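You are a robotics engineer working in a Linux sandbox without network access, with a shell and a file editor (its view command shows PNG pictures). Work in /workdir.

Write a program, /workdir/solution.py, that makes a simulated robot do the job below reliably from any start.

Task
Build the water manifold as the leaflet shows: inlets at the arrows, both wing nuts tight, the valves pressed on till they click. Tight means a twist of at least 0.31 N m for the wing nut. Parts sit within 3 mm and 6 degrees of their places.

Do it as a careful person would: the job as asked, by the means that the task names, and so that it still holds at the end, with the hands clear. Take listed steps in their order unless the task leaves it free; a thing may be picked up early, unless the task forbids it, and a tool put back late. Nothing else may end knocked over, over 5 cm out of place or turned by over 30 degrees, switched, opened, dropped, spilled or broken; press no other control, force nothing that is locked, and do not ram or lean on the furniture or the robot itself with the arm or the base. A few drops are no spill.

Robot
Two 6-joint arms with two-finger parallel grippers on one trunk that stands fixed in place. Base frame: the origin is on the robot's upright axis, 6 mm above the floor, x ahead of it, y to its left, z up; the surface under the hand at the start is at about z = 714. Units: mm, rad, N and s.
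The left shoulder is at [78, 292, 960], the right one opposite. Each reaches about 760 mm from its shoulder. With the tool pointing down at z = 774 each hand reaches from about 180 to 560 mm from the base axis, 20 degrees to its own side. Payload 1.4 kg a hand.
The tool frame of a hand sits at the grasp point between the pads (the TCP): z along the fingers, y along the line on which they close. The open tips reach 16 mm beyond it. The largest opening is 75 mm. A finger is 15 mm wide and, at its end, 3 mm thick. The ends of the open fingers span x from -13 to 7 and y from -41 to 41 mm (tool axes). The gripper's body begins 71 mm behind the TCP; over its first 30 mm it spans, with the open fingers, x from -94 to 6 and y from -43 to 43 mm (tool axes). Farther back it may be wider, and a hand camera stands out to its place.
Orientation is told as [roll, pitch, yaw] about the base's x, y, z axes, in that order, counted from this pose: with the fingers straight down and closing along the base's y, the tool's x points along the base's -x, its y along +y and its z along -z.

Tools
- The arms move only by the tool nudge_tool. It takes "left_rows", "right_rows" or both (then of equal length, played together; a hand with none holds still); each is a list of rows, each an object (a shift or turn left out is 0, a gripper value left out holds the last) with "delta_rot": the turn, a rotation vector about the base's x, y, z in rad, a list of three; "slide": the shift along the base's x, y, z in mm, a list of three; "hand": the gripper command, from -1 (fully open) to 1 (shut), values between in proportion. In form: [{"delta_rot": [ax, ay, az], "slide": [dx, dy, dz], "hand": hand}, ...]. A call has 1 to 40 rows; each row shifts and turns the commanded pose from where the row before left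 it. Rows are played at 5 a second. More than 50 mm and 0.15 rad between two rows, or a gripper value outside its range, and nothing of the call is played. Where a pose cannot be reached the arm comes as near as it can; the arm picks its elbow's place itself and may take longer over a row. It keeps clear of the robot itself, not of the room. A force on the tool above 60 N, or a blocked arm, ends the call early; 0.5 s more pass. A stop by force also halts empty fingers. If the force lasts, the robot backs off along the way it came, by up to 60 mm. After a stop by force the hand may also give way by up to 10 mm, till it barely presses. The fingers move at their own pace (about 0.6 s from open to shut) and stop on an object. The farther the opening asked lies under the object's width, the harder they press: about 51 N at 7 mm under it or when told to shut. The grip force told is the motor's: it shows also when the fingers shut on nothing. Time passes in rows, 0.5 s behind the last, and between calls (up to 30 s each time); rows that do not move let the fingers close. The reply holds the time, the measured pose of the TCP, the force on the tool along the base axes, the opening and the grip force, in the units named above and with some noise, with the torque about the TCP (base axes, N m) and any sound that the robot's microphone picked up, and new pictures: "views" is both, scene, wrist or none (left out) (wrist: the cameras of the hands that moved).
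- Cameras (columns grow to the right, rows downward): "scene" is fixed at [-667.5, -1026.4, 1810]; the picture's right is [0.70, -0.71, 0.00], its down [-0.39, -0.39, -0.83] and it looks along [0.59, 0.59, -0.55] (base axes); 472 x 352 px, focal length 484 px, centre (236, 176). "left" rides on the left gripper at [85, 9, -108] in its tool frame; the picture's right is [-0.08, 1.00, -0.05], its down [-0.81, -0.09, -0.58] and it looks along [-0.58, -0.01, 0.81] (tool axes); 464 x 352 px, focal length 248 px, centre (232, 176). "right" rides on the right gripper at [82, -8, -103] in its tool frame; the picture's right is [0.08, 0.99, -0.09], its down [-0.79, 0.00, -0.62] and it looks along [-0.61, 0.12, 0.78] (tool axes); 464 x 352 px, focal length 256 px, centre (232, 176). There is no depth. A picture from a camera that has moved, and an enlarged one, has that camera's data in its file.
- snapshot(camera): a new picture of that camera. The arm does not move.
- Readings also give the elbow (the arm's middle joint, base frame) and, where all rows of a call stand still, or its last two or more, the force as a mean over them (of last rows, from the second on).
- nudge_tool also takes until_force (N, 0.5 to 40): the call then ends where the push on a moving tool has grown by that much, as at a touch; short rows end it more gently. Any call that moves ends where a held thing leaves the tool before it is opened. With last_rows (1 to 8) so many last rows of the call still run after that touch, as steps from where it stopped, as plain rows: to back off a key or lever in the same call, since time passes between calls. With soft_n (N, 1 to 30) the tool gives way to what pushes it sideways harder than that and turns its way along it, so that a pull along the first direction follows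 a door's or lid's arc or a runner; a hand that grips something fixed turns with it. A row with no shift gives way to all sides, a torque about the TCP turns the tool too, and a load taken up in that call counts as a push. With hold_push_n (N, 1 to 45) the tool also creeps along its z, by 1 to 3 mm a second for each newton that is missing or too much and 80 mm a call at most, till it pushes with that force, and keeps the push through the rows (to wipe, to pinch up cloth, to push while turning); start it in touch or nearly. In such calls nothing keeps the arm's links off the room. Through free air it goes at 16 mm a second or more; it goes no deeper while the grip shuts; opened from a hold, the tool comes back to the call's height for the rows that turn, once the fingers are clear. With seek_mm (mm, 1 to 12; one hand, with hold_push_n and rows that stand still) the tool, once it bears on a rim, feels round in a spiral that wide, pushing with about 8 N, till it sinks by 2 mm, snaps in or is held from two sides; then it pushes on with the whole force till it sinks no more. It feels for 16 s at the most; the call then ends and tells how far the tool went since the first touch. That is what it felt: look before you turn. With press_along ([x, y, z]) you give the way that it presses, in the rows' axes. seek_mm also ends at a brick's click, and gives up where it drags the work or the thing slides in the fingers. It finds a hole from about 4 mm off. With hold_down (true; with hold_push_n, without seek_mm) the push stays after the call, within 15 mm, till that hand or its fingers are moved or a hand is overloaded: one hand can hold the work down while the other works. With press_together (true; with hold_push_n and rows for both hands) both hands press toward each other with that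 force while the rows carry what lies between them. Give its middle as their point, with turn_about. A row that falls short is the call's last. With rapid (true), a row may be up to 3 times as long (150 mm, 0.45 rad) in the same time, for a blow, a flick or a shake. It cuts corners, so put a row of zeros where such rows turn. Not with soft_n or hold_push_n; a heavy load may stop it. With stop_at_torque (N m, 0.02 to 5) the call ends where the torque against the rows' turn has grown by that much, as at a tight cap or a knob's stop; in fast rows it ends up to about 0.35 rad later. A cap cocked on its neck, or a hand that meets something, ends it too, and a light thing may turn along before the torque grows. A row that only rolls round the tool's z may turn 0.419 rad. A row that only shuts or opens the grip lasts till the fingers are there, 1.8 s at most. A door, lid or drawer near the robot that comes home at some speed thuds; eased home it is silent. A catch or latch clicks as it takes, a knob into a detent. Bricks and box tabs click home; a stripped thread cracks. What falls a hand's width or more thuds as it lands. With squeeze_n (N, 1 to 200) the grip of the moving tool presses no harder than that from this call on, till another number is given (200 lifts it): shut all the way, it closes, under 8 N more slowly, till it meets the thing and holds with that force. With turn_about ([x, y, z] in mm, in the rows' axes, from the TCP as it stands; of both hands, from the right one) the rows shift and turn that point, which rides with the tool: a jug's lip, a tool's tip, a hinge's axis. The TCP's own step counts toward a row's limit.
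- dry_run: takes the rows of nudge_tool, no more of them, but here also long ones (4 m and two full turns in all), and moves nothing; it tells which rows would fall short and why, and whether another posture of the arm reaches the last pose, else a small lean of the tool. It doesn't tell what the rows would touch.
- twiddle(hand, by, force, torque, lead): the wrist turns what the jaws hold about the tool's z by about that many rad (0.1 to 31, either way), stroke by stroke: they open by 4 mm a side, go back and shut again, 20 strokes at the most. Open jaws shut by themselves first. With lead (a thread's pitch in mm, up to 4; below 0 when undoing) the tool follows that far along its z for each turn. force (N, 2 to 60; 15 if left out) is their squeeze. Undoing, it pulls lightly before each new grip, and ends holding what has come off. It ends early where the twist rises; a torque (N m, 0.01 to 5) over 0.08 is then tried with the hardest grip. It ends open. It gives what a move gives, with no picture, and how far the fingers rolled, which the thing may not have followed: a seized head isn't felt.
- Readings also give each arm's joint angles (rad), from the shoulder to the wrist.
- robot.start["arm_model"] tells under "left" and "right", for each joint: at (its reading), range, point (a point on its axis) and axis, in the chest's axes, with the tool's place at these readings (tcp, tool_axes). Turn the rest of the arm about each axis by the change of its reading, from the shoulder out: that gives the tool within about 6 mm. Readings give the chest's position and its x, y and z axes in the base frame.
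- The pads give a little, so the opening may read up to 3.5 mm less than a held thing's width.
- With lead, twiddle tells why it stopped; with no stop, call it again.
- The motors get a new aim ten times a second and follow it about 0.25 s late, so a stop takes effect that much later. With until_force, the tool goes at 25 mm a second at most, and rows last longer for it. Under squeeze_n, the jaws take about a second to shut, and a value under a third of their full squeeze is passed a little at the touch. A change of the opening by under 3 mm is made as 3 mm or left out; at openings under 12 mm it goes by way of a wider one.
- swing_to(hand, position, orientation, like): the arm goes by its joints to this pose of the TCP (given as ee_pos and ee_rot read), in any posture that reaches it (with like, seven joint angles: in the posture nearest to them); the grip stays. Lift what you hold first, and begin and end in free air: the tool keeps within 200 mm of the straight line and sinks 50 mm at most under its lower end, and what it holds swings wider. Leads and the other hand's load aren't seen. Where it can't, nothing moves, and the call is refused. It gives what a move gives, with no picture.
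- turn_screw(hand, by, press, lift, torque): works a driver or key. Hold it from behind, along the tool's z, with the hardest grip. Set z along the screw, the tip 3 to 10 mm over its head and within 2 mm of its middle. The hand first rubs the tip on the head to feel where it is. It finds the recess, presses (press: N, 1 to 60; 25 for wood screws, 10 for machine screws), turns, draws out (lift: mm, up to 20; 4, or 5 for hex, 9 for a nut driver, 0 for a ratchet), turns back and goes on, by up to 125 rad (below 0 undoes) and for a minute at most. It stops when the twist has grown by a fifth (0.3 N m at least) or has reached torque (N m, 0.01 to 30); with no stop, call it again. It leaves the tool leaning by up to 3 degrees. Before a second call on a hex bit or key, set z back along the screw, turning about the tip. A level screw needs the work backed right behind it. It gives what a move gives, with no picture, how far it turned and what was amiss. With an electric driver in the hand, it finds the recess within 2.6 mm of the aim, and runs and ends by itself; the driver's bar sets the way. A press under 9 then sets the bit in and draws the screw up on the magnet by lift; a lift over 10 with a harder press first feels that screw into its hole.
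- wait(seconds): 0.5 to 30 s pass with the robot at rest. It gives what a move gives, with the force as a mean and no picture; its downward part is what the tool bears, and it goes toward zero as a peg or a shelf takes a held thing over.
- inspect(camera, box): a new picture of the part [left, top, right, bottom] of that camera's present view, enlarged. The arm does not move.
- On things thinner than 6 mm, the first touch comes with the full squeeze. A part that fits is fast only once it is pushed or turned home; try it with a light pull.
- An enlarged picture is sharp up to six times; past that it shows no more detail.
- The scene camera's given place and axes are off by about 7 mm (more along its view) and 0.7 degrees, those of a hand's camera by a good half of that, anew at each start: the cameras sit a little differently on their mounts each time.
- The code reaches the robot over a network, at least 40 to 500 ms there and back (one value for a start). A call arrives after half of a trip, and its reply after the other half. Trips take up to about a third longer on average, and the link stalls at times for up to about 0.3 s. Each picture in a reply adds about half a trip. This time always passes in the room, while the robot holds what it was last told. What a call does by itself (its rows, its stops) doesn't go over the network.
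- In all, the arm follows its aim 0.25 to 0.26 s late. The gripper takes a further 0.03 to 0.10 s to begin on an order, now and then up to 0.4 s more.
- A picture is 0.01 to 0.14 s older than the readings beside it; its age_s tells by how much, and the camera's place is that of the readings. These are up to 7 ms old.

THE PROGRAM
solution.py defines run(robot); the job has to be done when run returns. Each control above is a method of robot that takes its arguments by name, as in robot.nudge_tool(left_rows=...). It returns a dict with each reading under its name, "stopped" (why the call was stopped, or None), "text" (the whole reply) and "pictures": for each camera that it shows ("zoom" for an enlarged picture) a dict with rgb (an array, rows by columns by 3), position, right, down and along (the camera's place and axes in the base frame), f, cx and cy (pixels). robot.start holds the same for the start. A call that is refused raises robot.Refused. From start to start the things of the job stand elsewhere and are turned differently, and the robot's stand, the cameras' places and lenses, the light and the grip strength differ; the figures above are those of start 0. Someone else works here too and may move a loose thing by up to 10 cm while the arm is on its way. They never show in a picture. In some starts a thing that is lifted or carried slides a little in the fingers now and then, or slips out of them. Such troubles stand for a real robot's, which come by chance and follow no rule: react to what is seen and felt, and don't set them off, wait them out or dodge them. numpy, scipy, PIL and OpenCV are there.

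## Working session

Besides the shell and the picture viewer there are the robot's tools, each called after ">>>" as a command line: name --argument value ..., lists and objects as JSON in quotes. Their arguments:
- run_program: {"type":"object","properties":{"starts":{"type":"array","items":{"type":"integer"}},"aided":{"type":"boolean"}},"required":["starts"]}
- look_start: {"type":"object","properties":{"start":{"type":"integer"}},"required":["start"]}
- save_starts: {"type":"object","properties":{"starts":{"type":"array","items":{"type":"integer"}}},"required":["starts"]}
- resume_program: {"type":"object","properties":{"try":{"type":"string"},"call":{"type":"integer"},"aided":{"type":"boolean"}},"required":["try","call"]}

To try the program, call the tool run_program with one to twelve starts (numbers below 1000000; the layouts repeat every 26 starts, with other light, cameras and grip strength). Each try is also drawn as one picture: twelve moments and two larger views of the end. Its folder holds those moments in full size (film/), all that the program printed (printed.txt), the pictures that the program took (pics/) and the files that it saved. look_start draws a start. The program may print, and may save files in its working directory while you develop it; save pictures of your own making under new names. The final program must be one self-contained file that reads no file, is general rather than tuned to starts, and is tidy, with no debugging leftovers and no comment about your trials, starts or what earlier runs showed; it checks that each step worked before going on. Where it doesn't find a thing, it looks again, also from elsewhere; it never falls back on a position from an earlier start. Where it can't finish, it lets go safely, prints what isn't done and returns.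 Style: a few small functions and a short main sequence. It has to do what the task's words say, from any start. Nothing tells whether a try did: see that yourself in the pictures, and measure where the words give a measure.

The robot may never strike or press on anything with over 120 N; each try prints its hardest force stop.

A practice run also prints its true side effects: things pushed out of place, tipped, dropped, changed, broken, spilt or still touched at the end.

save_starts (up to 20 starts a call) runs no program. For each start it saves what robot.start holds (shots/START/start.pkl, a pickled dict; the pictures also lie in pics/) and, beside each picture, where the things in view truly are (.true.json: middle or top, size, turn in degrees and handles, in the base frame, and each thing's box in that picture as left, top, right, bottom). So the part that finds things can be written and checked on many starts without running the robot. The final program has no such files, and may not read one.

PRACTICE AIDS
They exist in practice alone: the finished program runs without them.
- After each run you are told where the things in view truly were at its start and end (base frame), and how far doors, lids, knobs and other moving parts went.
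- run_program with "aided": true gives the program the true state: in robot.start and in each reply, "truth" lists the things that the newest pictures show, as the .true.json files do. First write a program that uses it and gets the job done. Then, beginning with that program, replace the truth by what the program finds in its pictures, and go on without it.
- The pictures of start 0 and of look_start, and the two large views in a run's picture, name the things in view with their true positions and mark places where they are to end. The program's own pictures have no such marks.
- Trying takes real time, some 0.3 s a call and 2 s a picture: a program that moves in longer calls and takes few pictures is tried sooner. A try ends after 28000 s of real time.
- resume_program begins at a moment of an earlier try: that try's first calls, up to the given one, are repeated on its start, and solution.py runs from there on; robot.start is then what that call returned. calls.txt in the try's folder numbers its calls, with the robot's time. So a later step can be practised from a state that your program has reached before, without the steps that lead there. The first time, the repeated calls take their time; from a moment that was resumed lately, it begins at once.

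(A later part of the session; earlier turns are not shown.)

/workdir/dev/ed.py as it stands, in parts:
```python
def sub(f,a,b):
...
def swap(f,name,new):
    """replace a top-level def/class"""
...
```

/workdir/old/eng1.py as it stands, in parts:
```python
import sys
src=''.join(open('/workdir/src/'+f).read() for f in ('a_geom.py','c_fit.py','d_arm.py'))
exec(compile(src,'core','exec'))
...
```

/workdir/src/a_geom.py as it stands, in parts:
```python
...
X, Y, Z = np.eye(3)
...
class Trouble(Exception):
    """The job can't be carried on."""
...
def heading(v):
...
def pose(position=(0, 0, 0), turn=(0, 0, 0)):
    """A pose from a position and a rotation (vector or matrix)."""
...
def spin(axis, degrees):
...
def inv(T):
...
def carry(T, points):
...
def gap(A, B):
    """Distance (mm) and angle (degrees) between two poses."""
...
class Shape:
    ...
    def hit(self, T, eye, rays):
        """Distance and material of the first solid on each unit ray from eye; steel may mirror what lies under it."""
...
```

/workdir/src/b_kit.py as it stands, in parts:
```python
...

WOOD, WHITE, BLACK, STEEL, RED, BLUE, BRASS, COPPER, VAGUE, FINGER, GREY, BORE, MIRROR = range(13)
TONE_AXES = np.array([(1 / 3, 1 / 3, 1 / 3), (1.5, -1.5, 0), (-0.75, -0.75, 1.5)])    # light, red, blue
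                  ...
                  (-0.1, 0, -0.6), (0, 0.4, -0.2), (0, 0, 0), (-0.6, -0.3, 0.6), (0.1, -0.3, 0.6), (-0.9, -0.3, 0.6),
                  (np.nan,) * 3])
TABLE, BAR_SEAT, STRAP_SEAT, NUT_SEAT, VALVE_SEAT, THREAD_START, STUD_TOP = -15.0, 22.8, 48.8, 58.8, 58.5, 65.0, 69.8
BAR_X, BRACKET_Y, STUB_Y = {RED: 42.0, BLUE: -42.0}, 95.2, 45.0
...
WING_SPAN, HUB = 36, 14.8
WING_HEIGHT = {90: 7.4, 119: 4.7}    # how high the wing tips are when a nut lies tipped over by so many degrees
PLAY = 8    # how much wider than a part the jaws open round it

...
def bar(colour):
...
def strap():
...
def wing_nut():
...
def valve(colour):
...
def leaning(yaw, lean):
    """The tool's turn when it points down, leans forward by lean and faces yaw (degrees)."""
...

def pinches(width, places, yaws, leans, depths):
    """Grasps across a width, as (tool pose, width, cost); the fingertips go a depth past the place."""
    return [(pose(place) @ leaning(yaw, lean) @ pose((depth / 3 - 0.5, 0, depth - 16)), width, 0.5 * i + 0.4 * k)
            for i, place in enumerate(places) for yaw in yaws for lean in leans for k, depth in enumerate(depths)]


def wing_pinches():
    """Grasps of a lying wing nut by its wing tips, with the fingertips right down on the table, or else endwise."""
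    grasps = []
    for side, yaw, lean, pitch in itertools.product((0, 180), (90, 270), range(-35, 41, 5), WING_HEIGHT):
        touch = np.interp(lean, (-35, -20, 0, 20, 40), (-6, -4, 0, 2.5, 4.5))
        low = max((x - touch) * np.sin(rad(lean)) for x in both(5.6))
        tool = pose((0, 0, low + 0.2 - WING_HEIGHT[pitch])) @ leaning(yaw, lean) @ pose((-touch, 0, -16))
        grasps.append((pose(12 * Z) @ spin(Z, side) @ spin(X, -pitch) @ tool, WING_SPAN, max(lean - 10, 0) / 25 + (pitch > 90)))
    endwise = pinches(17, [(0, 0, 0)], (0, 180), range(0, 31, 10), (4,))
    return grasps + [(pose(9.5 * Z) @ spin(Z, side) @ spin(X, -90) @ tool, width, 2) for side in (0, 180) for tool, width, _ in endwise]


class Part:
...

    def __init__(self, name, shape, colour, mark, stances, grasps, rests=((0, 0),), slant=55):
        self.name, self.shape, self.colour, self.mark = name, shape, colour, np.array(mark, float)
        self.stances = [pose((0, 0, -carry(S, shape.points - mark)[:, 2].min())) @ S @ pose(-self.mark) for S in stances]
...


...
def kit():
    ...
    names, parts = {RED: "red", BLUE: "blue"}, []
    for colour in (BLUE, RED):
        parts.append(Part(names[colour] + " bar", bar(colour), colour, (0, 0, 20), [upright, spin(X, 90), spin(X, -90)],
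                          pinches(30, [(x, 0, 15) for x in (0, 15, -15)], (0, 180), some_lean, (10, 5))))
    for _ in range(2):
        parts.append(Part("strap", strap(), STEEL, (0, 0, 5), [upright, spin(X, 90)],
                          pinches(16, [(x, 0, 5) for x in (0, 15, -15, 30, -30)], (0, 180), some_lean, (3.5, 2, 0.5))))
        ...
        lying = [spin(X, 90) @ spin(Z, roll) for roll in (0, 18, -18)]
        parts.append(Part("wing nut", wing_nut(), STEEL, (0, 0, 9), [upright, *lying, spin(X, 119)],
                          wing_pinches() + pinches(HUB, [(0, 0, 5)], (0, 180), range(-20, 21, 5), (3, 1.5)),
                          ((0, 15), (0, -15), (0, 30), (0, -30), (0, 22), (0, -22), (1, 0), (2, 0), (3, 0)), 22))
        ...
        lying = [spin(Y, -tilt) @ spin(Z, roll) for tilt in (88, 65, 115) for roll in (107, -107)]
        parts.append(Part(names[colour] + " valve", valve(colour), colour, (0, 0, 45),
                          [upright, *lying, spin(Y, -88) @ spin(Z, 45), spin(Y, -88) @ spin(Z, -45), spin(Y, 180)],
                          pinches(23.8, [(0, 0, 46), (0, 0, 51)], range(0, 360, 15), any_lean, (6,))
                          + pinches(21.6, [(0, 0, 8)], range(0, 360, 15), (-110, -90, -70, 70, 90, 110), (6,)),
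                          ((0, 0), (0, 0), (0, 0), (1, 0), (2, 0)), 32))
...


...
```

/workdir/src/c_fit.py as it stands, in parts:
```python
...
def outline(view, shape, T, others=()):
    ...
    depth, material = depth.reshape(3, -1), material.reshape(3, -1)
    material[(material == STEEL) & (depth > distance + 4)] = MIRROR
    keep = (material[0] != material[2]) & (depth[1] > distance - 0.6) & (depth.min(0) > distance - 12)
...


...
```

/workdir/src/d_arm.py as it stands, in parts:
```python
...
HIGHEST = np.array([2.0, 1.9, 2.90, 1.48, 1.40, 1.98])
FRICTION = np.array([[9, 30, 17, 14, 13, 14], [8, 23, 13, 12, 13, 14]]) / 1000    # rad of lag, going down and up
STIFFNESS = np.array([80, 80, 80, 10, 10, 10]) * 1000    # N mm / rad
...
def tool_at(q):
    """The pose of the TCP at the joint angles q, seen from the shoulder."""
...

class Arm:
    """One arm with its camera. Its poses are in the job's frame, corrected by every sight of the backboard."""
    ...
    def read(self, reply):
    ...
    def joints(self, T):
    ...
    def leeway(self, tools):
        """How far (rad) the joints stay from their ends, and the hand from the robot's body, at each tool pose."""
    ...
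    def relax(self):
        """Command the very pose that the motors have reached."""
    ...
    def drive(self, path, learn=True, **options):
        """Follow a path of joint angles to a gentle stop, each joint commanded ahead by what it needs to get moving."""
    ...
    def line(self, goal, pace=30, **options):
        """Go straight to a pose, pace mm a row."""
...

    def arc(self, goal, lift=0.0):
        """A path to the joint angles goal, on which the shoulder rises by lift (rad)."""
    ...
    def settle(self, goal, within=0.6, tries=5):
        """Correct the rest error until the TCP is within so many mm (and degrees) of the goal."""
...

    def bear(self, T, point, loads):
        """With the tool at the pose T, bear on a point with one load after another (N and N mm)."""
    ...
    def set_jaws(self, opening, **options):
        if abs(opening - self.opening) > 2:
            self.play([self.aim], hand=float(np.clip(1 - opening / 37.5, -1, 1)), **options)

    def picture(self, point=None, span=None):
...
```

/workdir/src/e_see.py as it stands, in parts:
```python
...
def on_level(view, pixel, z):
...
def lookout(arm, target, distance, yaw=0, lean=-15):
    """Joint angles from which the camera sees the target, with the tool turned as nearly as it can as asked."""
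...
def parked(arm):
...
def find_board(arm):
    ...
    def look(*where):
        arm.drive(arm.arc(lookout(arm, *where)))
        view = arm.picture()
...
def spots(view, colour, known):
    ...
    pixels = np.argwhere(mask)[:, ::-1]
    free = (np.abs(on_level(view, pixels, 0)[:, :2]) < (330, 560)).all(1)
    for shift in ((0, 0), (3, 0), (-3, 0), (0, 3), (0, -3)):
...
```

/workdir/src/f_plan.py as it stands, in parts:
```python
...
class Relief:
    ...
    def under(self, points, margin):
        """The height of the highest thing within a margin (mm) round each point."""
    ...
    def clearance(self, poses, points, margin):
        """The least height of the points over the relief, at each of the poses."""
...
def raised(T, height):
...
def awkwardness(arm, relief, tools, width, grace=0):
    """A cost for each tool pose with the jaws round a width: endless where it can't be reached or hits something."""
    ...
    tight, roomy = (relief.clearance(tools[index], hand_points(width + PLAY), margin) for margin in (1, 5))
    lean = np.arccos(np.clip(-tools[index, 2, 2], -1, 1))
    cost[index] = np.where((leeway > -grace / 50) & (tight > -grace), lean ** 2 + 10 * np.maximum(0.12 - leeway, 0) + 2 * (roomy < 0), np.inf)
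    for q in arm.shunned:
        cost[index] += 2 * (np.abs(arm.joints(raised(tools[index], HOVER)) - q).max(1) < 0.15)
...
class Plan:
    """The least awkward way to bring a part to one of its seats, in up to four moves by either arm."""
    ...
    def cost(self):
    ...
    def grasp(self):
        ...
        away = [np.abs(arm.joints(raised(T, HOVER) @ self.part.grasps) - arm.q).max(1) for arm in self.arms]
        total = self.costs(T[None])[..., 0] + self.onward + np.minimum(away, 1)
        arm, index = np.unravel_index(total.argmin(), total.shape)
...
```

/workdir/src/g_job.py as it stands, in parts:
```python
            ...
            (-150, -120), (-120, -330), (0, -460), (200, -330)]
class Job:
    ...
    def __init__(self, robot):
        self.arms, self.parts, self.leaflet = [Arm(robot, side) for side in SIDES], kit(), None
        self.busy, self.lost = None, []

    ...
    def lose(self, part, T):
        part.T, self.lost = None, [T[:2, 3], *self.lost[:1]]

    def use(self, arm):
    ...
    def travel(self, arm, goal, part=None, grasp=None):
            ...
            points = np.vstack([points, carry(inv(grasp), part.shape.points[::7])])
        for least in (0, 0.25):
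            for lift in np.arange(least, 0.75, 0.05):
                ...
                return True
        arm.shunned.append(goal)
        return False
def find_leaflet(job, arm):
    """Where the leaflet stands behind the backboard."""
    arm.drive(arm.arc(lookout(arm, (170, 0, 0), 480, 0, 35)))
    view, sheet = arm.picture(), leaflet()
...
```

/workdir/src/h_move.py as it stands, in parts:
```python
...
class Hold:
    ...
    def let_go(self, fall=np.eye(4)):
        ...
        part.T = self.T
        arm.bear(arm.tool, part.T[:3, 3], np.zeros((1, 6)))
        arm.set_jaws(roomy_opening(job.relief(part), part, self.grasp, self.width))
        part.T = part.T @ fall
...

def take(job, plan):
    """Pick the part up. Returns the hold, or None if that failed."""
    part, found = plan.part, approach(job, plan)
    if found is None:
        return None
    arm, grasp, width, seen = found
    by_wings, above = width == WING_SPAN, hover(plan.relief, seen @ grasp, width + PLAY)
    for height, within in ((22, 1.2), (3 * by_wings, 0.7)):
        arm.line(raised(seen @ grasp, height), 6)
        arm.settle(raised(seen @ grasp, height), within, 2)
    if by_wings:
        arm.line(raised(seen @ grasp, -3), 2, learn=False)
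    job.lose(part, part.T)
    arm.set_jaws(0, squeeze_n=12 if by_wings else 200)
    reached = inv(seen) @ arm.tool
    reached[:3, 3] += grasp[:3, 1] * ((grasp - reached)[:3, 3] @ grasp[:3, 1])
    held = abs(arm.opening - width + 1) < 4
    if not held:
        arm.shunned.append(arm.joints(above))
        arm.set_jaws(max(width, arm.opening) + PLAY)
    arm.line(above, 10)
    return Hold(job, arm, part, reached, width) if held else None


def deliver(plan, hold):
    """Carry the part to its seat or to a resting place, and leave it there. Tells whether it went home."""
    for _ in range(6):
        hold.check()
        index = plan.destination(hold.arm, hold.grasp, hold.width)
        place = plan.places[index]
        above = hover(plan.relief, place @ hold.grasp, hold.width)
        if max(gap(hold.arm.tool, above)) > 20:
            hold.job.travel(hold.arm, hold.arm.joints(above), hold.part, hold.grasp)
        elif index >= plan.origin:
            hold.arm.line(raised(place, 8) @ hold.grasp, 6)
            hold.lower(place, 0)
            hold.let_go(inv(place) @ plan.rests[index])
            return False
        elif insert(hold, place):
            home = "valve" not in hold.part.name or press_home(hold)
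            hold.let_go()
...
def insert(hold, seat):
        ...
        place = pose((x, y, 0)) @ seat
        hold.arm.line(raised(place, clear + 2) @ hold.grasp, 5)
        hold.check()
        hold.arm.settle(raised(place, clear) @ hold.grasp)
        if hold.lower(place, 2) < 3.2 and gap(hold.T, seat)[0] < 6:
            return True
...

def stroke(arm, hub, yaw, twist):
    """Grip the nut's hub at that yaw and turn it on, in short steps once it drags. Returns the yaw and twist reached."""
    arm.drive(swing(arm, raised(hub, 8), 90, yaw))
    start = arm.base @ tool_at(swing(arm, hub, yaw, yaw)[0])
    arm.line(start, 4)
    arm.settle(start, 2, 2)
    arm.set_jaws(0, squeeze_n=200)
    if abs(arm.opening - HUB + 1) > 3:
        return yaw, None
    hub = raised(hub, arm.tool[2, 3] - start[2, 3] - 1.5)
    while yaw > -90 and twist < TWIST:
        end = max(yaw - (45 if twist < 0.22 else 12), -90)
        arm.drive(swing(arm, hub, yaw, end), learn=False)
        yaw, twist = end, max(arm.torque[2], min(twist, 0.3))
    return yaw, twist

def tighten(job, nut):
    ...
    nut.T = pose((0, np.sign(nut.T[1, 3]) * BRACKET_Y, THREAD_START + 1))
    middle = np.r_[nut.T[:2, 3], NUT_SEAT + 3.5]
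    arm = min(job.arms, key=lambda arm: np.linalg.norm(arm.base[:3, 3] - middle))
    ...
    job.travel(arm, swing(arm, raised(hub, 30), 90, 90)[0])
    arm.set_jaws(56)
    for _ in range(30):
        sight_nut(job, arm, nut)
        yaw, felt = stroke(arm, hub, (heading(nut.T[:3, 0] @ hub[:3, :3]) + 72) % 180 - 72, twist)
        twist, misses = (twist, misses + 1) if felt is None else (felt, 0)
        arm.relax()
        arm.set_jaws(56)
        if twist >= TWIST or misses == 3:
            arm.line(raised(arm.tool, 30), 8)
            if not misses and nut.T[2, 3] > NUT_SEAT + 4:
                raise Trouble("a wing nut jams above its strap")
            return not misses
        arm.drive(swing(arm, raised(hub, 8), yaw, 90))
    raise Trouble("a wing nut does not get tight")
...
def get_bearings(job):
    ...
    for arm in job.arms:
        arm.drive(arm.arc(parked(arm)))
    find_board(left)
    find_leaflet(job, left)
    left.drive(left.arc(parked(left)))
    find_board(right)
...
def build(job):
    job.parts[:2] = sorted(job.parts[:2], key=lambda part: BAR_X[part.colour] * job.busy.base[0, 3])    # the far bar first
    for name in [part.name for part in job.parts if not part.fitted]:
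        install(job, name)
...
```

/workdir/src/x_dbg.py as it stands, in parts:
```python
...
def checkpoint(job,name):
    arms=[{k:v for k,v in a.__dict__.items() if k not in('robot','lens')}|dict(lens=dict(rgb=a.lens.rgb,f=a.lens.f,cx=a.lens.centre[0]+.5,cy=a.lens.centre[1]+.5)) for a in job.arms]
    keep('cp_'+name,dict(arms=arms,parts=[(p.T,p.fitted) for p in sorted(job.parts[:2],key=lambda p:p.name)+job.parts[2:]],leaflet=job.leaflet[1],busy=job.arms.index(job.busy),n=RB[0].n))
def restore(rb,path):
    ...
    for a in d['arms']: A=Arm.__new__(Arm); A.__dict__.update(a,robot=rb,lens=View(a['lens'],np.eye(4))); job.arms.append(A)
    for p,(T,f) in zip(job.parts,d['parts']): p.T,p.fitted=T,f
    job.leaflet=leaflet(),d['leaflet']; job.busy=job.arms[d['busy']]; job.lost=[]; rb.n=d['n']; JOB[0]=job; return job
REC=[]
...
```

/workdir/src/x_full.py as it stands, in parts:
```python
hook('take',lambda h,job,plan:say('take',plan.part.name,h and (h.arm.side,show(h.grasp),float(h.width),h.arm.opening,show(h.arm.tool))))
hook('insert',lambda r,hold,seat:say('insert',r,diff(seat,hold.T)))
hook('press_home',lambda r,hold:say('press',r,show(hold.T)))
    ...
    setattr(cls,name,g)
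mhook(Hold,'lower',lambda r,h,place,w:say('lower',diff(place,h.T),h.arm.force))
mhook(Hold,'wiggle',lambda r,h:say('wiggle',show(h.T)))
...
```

```bash
cd /workdir/dev && cat > e1.py <<'EOF'
from ed import *
# ---- arm
sub('d_arm.py','[[9, 30, 17, 14, 13, 14], [8, 23, 13, 12, 13, 14]]','[[12, 27, 17, 15, 14, 15], [10, 23, 13, 12, 15, 14]]')
s=open('../src/d_arm.py').read()
a=s.index('    def arc('); b=s.index('    def bear(')
s=s[:a]+'''    def move(self, goal):
        return self.drive(arc(self.q, goal))

    def descend(self, goal, within):
        """Come down to within so many mm of a pose; where the joints stick or slip too much, rise and try again."""
        for attempt in range(4):
            if attempt:
                self.line(raised(goal, 12), 6)
            self.line(goal, 4)
            if gap(self.tool, goal)[0] < within + 0.3 * attempt:
                return True
        return False

'''+s[b:]
s=s.replace('''class Arm:''','''def arc(start, goal, lift=0.0):
    """A path between two sets of joint angles, on which the shoulder rises by lift (rad)."""
    count = int(max(np.abs((goal - start) / [0.07, 0.07, 0.09, 0.12, 0.12, 0.12]).max(), 1) + lift / 0.025) + 1
    share = np.arange(1, count + 1)[:, None] / count
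    return start + (goal - start) * (3 - 2 * share) * share ** 2 - lift * np.sin(np.pi * share) * np.eye(6)[1]


class Arm:''')
s=s.replace('''        if abs(opening - self.opening) > 2:
''','''        if abs(opening - self.opening) > 2:
            self.load = 0
''')
open('../src/d_arm.py','w').write(s)
sub('e_see.py','arm.drive(arm.arc(lookout(arm, *where)))','arm.move(lookout(arm, *where))')
sub('g_job.py','arm.drive(arm.arc(lookout(arm, (170, 0, 0), 480, 0, 35)))','arm.move(lookout(arm, (170, 0, 0), 480, 0, 35))')
sub('h_move.py','arm.drive(arm.arc(parked(arm)))','arm.move(parked(arm))')
sub('h_move.py','left.drive(left.arc(parked(left)))','left.move(parked(left))')
sub('e_see.py','(np.abs(on_level(view, pixels, 0)[:, :2]) < (330, 560)).all(1)','(np.abs(on_level(view, pixels, 0)[:, :2] - (60, 0)) < (275, 570)).all(1)')
# ---- fit
sub('c_fit.py','material[(material == STEEL) & (depth > distance + 4)] = MIRROR','material[np.isin(material, (STEEL, MIRROR)) & (depth > distance + 4)] = FAR_STEEL')
sub('b_kit.py','BORE, MIRROR = range(13)','BORE, MIRROR, FAR_STEEL = range(14)')
sub('b_kit.py','(np.nan,) * 3])','(np.nan,) * 3, (np.nan,) * 3])')
# ---- travel
s=open('../src/g_job.py').read()
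a=s.index('        for least in (0, 0.25):'); b=s.index('        arm.shunned.append(goal)')
s=s[:a]+'''
        def room(path):
            return relief.clearance(np.array([arm.base @ tool_at(q) for q in path]), points, 20)

        def climb(q):
            tools = np.array([raised(arm.base @ tool_at(q), height) for height in range(0, 120, 12)])
            enough = (room(arm.joints(tools)) > 20) | np.r_[arm.leeway(tools[1:]) < 0, True]
            return [q, *arm.joints(tools[1:enough.argmax() + 1])]

        for least in (0, 0.25):
            up, down = climb(arm.q), climb(goal)[::-1]
            for lift in np.arange(least, 0.75, 0.05):
                over = arc(up[-1], down[0], lift)
                if room(over).min() > min(20, *room([up[-1], down[0]]) - 2):
                    break
            if arm.drive([*up[1:], *over, *down[1:]]):
                return True
'''+s[b:]
open('../src/g_job.py','w').write(s)
# ---- kit
swap('b_kit.py','pinches','''
def pinches(width, places, yaws, leans, depths):
    """Grasps across a width, as (tool pose, width, cost); the fingertips go a depth past the place."""
    return [(pose(place) @ leaning(yaw, lean) @ pose((depth / 3 - 0.5, 0, depth - 16)), width, 0.5 * i + 0.4 * k)
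            for i, place in enumerate(places) for yaw in yaws for lean in leans for k, depth in enumerate(depths)]


def end_pinches(width, middle, rolls, depth):
    """Grasps of a lying part by its two ends."""
    return [(pose(middle * Z) @ spin(Z, roll) @ spin(X, -90) @ tool, width, 2)
            for roll in rolls for tool, _, _ in pinches(width, [(0, 0, 0)], (0, 180), (0,), (depth,))]
''')
sub('b_kit.py','''    endwise = pinches(17, [(0, 0, 0)], (0, 180), range(0, 31, 10), (4,))
    return grasps + [(pose(9.5 * Z) @ spin(Z, side) @ spin(X, -90) @ tool, width, 2) for side in (0, 180) for tool, width, _ in endwise]''','    return grasps')
sub('b_kit.py',', or else endwise.','.')
sub('b_kit.py','name, shape, colour, mark, stances, grasps, rests','name, shape, weight, colour, mark, stances, grasps, rests')
sub('b_kit.py','self.name, self.shape, self.colour, self.mark = name, shape, colour,','self.name, self.shape, self.weight, self.colour, self.mark = name, shape, weight, colour,')
sub('b_kit.py','for colour in (BLUE, RED):\n        parts','for colour in (RED, BLUE):\n        parts')
sub('b_kit.py','bar(colour), colour,','bar(colour), 4, colour,'); sub('b_kit.py','strap(), STEEL','strap(), 0.8, STEEL'); sub('b_kit.py','wing_nut(), STEEL','wing_nut(), 0.2, STEEL'); sub('b_kit.py','valve(colour), colour','valve(colour), 1.3, colour')
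sub('b_kit.py','''wing_pinches() + pinches(HUB, [(0, 0, 5)], (0, 180), range(-20, 21, 5), (3, 1.5)),''','''pinches(HUB, [(0, 0, 5)], (0, 180), range(-20, 31, 5), (3, 1.5))
                          + wing_pinches() + end_pinches(17, 9.5, range(0, 360, 10), 4),''')
sub('b_kit.py','''(-110, -90, -70, 70, 90, 110), (6,)),''','''(-130, -110, -90, -70, 70, 90, 110, 130), (6, 3))
                          + end_pinches(54, 27, range(0, 360, 10), 7),''')
sub('x_dbg.py',"sorted(job.parts[:2],key=lambda p:p.name)+job.parts[2:]","job.parts")
sub('x_dbg.py',"zip(job.parts,d['parts'])","zip(job.parts,d['parts'] if '/037' not in path else d['parts'][1::-1]+d['parts'][2:])")
# ---- plan
sub('f_plan.py','''    lean = np.arccos(np.clip(-tools[index, 2, 2], -1, 1))
    cost[index] = np.where((leeway > -grace / 50) & (tight > -grace), lean ** 2 + 10 * np.maximum(0.12 - leeway, 0) + 2 * (roomy < 0), np.inf)
''','''    lean, reach = np.arccos(np.clip(-tools[index, 2, 2], -1, 1)), np.linalg.norm((tools[index] - arm.base)[:, :2, 3], axis=1)
    cost[index] = lean ** 2 + (reach / 600) ** 6 + 10 * np.maximum(0.12 - leeway, 0) + 2 * (roomy < 0)
    cost[index[(leeway < -grace / 50) | (tight < -grace)]] = np.inf
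''')
sub('f_plan.py','np.minimum(away, 1)','2 * np.minimum(away, 0.3)')
# ---- moves
sub('h_move.py','''    job.parts[:2] = sorted(job.parts[:2], key=lambda part: BAR_X[part.colour] * job.busy.base[0, 3])    # the far bar first
''','')
swap('h_move.py','take','''
def take(job, plan):
    """Pick the part up. Returns the hold, or None if that failed."""
    part, found = plan.part, approach(job, plan)
    if found is None:
        return None
    arm, grasp, width, seen = found
    by_wings, above = width == WING_SPAN, hover(plan.relief, seen @ grasp, width + PLAY)
    arm.line(raised(seen @ grasp, 24), 6)
    arm.descend(raised(seen @ grasp, 4 * by_wings), 1.5)
    if by_wings:
        arm.line(raised(seen @ grasp, -3), 2, learn=False)
    job.lose(part, part.T)
    arm.set_jaws(0, squeeze_n=SQUEEZE if by_wings else 200)
    reached = inv(seen) @ arm.tool
    reached[:3, 3] += grasp[:3, 1] * ((grasp - reached)[:3, 3] @ grasp[:3, 1])
    held = abs(arm.opening - width + 1) < 4
    if held:
        arm.load = part.weight
    else:
        arm.shunned.append(arm.joints(above))
        arm.set_jaws(max(width, arm.opening) + PLAY)
    arm.line(above, 8)
    return Hold(job, arm, part, reached, width) if held else None


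def dislodge(job, part, attempt):
    """Draw a part that lies too close to something towards free room, with the shut fingertips on top of it."""
    relief, points, top = job.relief(part), part.shape.points[::5], carry(part.T, part.mark * (1, 1, 0.5 if "nut" in part.name else 1))
    top[2] = 200 - part.shape.hit(part.T, np.r_[top[:2], 200], -Z[None])[0][0]

    def hindrance(way):
        at = np.array([carry(pose(way * share) @ part.T, points) for share in (0.15, 0.3, 0.5, 0.75, 1)])
        return (3 * np.mean(relief.under(at, 0) > at[..., 2] + 2) + np.mean(relief.under(at[-1], 14) > at[-1, :, 2] + 2)
                + (at[..., 0].min() < -180) + way[0] / 2000)

    way = sorted((carry(spin(Z, yaw), 30 * X) for yaw in range(0, 360, 30)), key=hindrance)[attempt % 3]
    tools = pose(top) @ np.array([spin(Z, side) @ spin(Y, -lean) @ leaning(yaw, 0) @ pose(-16 * Z) for side in (-30, 0, 30)
                                  for lean in range(0, 41, 10) for yaw in range(0, 360, 15)])
    costs = np.array([awkwardness(arm, job.relief(), raised(tools, 10), -PLAY) + awkwardness(arm, relief, pose(way) @ tools, -PLAY)
                      for arm in job.arms])
    if costs.min() == np.inf:
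        raise Trouble(f"a {part.name} lies out of reach")
    arm, tool = job.arms[costs.min(1).argmin()], tools[costs.min(0).argmin()]
    job.travel(arm, arm.joints(hover(relief, tool, 75)))
    before, seen = part.T, locate(job, arm, part)
    if seen is not None:
        tool = pose(carry(seen @ inv(before), top) - top) @ tool
        arm.set_jaws(0, squeeze_n=200)
        arm.descend(raised(tool, 5), 1.5)
        arm.line(raised(tool, -6), 2, learn=False)
        arm.line(pose(way) @ raised(tool, -6), 3, learn=False)
        arm.line(hover(relief, arm.tool, 75), 8)
        arm.set_jaws(75)
        job.lose(part, arm.tool)
''')
sub('h_move.py','''        hold.arm.line(raised(place, clear + 2) @ hold.grasp, 5)
        hold.check()
        hold.arm.settle(raised(place, clear) @ hold.grasp)
''','''        hold.arm.line(raised(place, clear + 10) @ hold.grasp, 5)
        hold.check()
        hold.arm.descend(raised(place, clear) @ hold.grasp, 1.2)
''')
sub('h_move.py','''        arm.bear(arm.tool, part.T[:3, 3], np.zeros((1, 6)))
''','''        arm.relax()
''')
swap('h_move.py','stroke','''
def stroke(arm, hub, yaw, twist):
    """Grip the nut's hub at that yaw and turn it on, in short steps once it drags. Returns the yaw and twist reached."""
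    arm.drive(swing(arm, raised(hub, 10), 90, yaw))
    start = arm.base @ tool_at(swing(arm, hub, yaw, yaw)[0])
    if arm.descend(start, 1.8):
        arm.set_jaws(0, squeeze_n=200)
    if abs(arm.opening - HUB + 1) > 3:
        return yaw, None
    while yaw > -90 and twist < TWIST:
        end = max(yaw - (45 if twist < 0.25 else 12), -90)
        arm.drive(swing(arm, raised(hub, -1), yaw, end), learn=False)
        yaw, twist = end, arm.torque[2]
    return yaw, twist
''')
sub('h_move.py','middle = np.r_[nut.T[:2, 3], NUT_SEAT + 3.5]','middle = np.r_[nut.T[:2, 3], NUT_SEAT + 5.5]')
sub('h_move.py','''        yaw, felt = stroke(arm, hub, (heading(nut.T[:3, 0] @ hub[:3, :3]) + 72) % 180 - 72, twist)
''','''        hub[2, 3] = max(middle[2], nut.T[2, 3] + 1)
        yaw, felt = stroke(arm, hub, (heading(nut.T[:3, 0] @ hub[:3, :3]) + 60) % 180 - 72, twist)
''')
sub('h_move.py','swing(arm, raised(hub, 8), yaw, 90)','swing(arm, raised(hub, 10), yaw, 90)')
sub('h_move.py','''        arm.relax()
        arm.set_jaws(56)
        if twist >= TWIST or misses == 3:
            arm.line(raised(arm.tool, 30), 8)
''','''        arm.relax()
        arm.set_jaws(52)
        if twist >= TWIST or misses == 3:
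            arm.line(raised(arm.tool, 30), 8)
''')
sub('h_move.py','arm.set_jaws(56)','arm.set_jaws(52)')
swap('h_move.py','install','''
def advance(job, part, plan):
    """Make one move of the plan. Tells whether the part is now fitted and seen to sit in its place."""
    hold = take(job, plan)
    if hold is None or not deliver(plan, hold) or part.T is None:
        return False
    if not any(gap(part.T, T)[0] < 4.5 and gap(part.T, T)[1] < 10 for T in plan.places[:plan.seats]):
        return False
    if part.name == "wing nut" and not tighten(job, part):
        job.lose(part, part.T)
    return part.T is not None


def install(job, name):
    """Fit the handiest loose part of that name."""
    loose = [part for part in job.parts if part.name == name and not part.fitted]
    for move in range(16):
        survey(job, lambda: any(part.T is not None for part in loose))
        plans = [Plan(job.arms, part, job.relief(part), seats(job, part), stopovers(job, part), 200 + 30 * move)
                 for part in loose if part.T is not None]
        if not plans:
            raise Trouble(f"a {name} was not found")
        plan = min(plans, key=Plan.cost)
        try:
            if plan.grasp() is None:
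                dislodge(job, plan.part, move)
            elif advance(job, plan.part, plan):
                plan.part.fitted = True
        except Slipped:
            job.lose(plan.part, job.busy.tool)
            job.busy.set_jaws(job.busy.opening + 2 * PLAY)
            job.busy.line(raised(job.busy.tool, 30), 10)
        job.busy.set_jaws(75)
        if plan.part.fitted:
            return
    raise Trouble(f"a {name} could not be fitted")
''')
sub('g_job.py','''        part.T, self.lost = None, [T[:2, 3], *self.lost[:1]]
''','''        part.T, self.lost[part] = None, T[:2, 3]
''')
sub('g_job.py','self.busy, self.lost = None, []','self.busy, self.lost = None, {}')
sub('x_dbg.py','job.lost=[]','job.lost={}')
swap('g_job.py','survey','''
def look_at(job, x, y, yaw=0):
    arm = min(job.arms, key=lambda arm: np.linalg.norm(arm.base[:2, 3] - (x, y)) - 60 * (arm is job.busy))
    job.travel(arm, lookout(arm, (x, y, 0), 360 - abs(yaw), yaw))
    take_stock(job, arm)


def survey(job, enough):
    """Look for the parts just lost where they were last, then all over the table until enough() are found."""
    while job.lost:
        part, place = job.lost.popitem()
        for yaw in (0, 60, -60):
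            if part.T is None:
                look_at(job, *place, yaw)
    for yaw, place in itertools.product((0, -60, 60), LOOKOUTS):
        if enough():
            return
        look_at(job, *place, yaw)
''')
sub('b_kit.py','PLAY = 8 ','SQUEEZE = 12\nPLAY = 8 ')
sub('x_full.py',"hook('insert'","hook('dislodge',lambda r,job,p,k:say('DISLODGE',p.name))\nhook('insert'")
sub('x_full.py',"mhook(Hold,'lower'","mhook(Arm,'descend',lambda r,a,g,w:r or say('descend failed',diff(g,a.tool)))\nmhook(Hold,'lower'")
EOF
python3 e1.py; cd ..; ./mk.sh x_dbg.py x_full.py; cd dev; cat > t9.py <<'EOF'
exec(open('off.py').read()); say=lambda *a:0
for f in sys.argv[1:]:
  job=restore(RB[0],'/workdir/runs/%s.pkl'%f); o=[]
  for name in [p.name for p in job.parts if not p.fitted]:
    L=[Plan(job.arms,p,job.relief(p),seats(job,p),stopovers(job,p),200) for p in job.parts if p.name==name and not p.fitted and p.T is not None]
    if not L: o.append(name+' unseen'); continue
    pl=min(L,key=Plan.cost); o.append('%.1f'%pl.cost()+(show(pl.part.T) if pl.cost()>99 else '')); pl.part.T=pl.places[0]; pl.part.fitted=True
  print(f,*o)
EOF
python3 t9.py 037_start{1,3,4,5,6,7}/d/cp_0 & python3 t9.py 037_start{8,9,10,11,12}/d/cp_0; wait
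```

```text
037_start8/d/cp_0 0.7 3.3 0.3 1.8 4.5 4.4 7.9 8.3 0.3 10.8
037_start9/d/cp_0 2.3 4.6 0.6 2.9 3.4 5.9 5.8 6.0 0.7 inf[116.0 -336.3 19.1 115.2 2.7 117.0]
037_start10/d/cp_0 4.5 0.3 0.4 4.4 4.6 8.0 9.1 10.6 0.4 1.0
037_start11/d/cp_0 4.5 0.3 0.1 2.1 4.7 inf[-32.6 366.8 -7.4 88.0 20.8 -152.6] 4.5 9.0 7.6 9.4
037_start12/d/cp_0 3.4 0.2 0.2 0.7 4.4 11.6 7.6 inf[143.7 333.6 -2.2 -87.1 -40.1 175.2] 0.2 5.2
037_start1/d/cp_0 2.2 0.3 0.7 3.9 4.9 7.7 8.4 inf[100.4 404.3 -4.2 86.6 -63.7 -49.2] 0.5 1.1
037_start3/d/cp_0 5.0 1.5 0.6 6.6 4.9 5.6 5.8 10.3 1.2 inf[168.0 -371.8 -4.3 -86.9 16.0 -17.3]
037_start4/d/cp_0 1.0 0.1 0.2 0.3 4.4 11.7 5.8 9.2 0.2 5.5
037_start5/d/cp_0 2.6 0.4 1.2 inf[47.9 -263.7 1.9 -2.5 -1.4 14.4] 5.0 5.1 5.2 8.8 0.6 inf[171.8 -280.2 -4.3 -85.2 -36.8 149.9]
037_start6/d/cp_0 inf[-8.3 205.3 0.5 -0.8 0.2 -0.2] 0.3 0.2 1.9 5.4 7.4 7.5 7.6 0.3 9.1
037_start7/d/cp_0 11.7 0.7 1.1 2.8 5.2 6.5 8.9 inf[61.4 423.7 -4.3 -87.6 18.1 113.0] 1.1 inf[134.3 -380.2 -4.3 87.8 16.8 -93.4]
```

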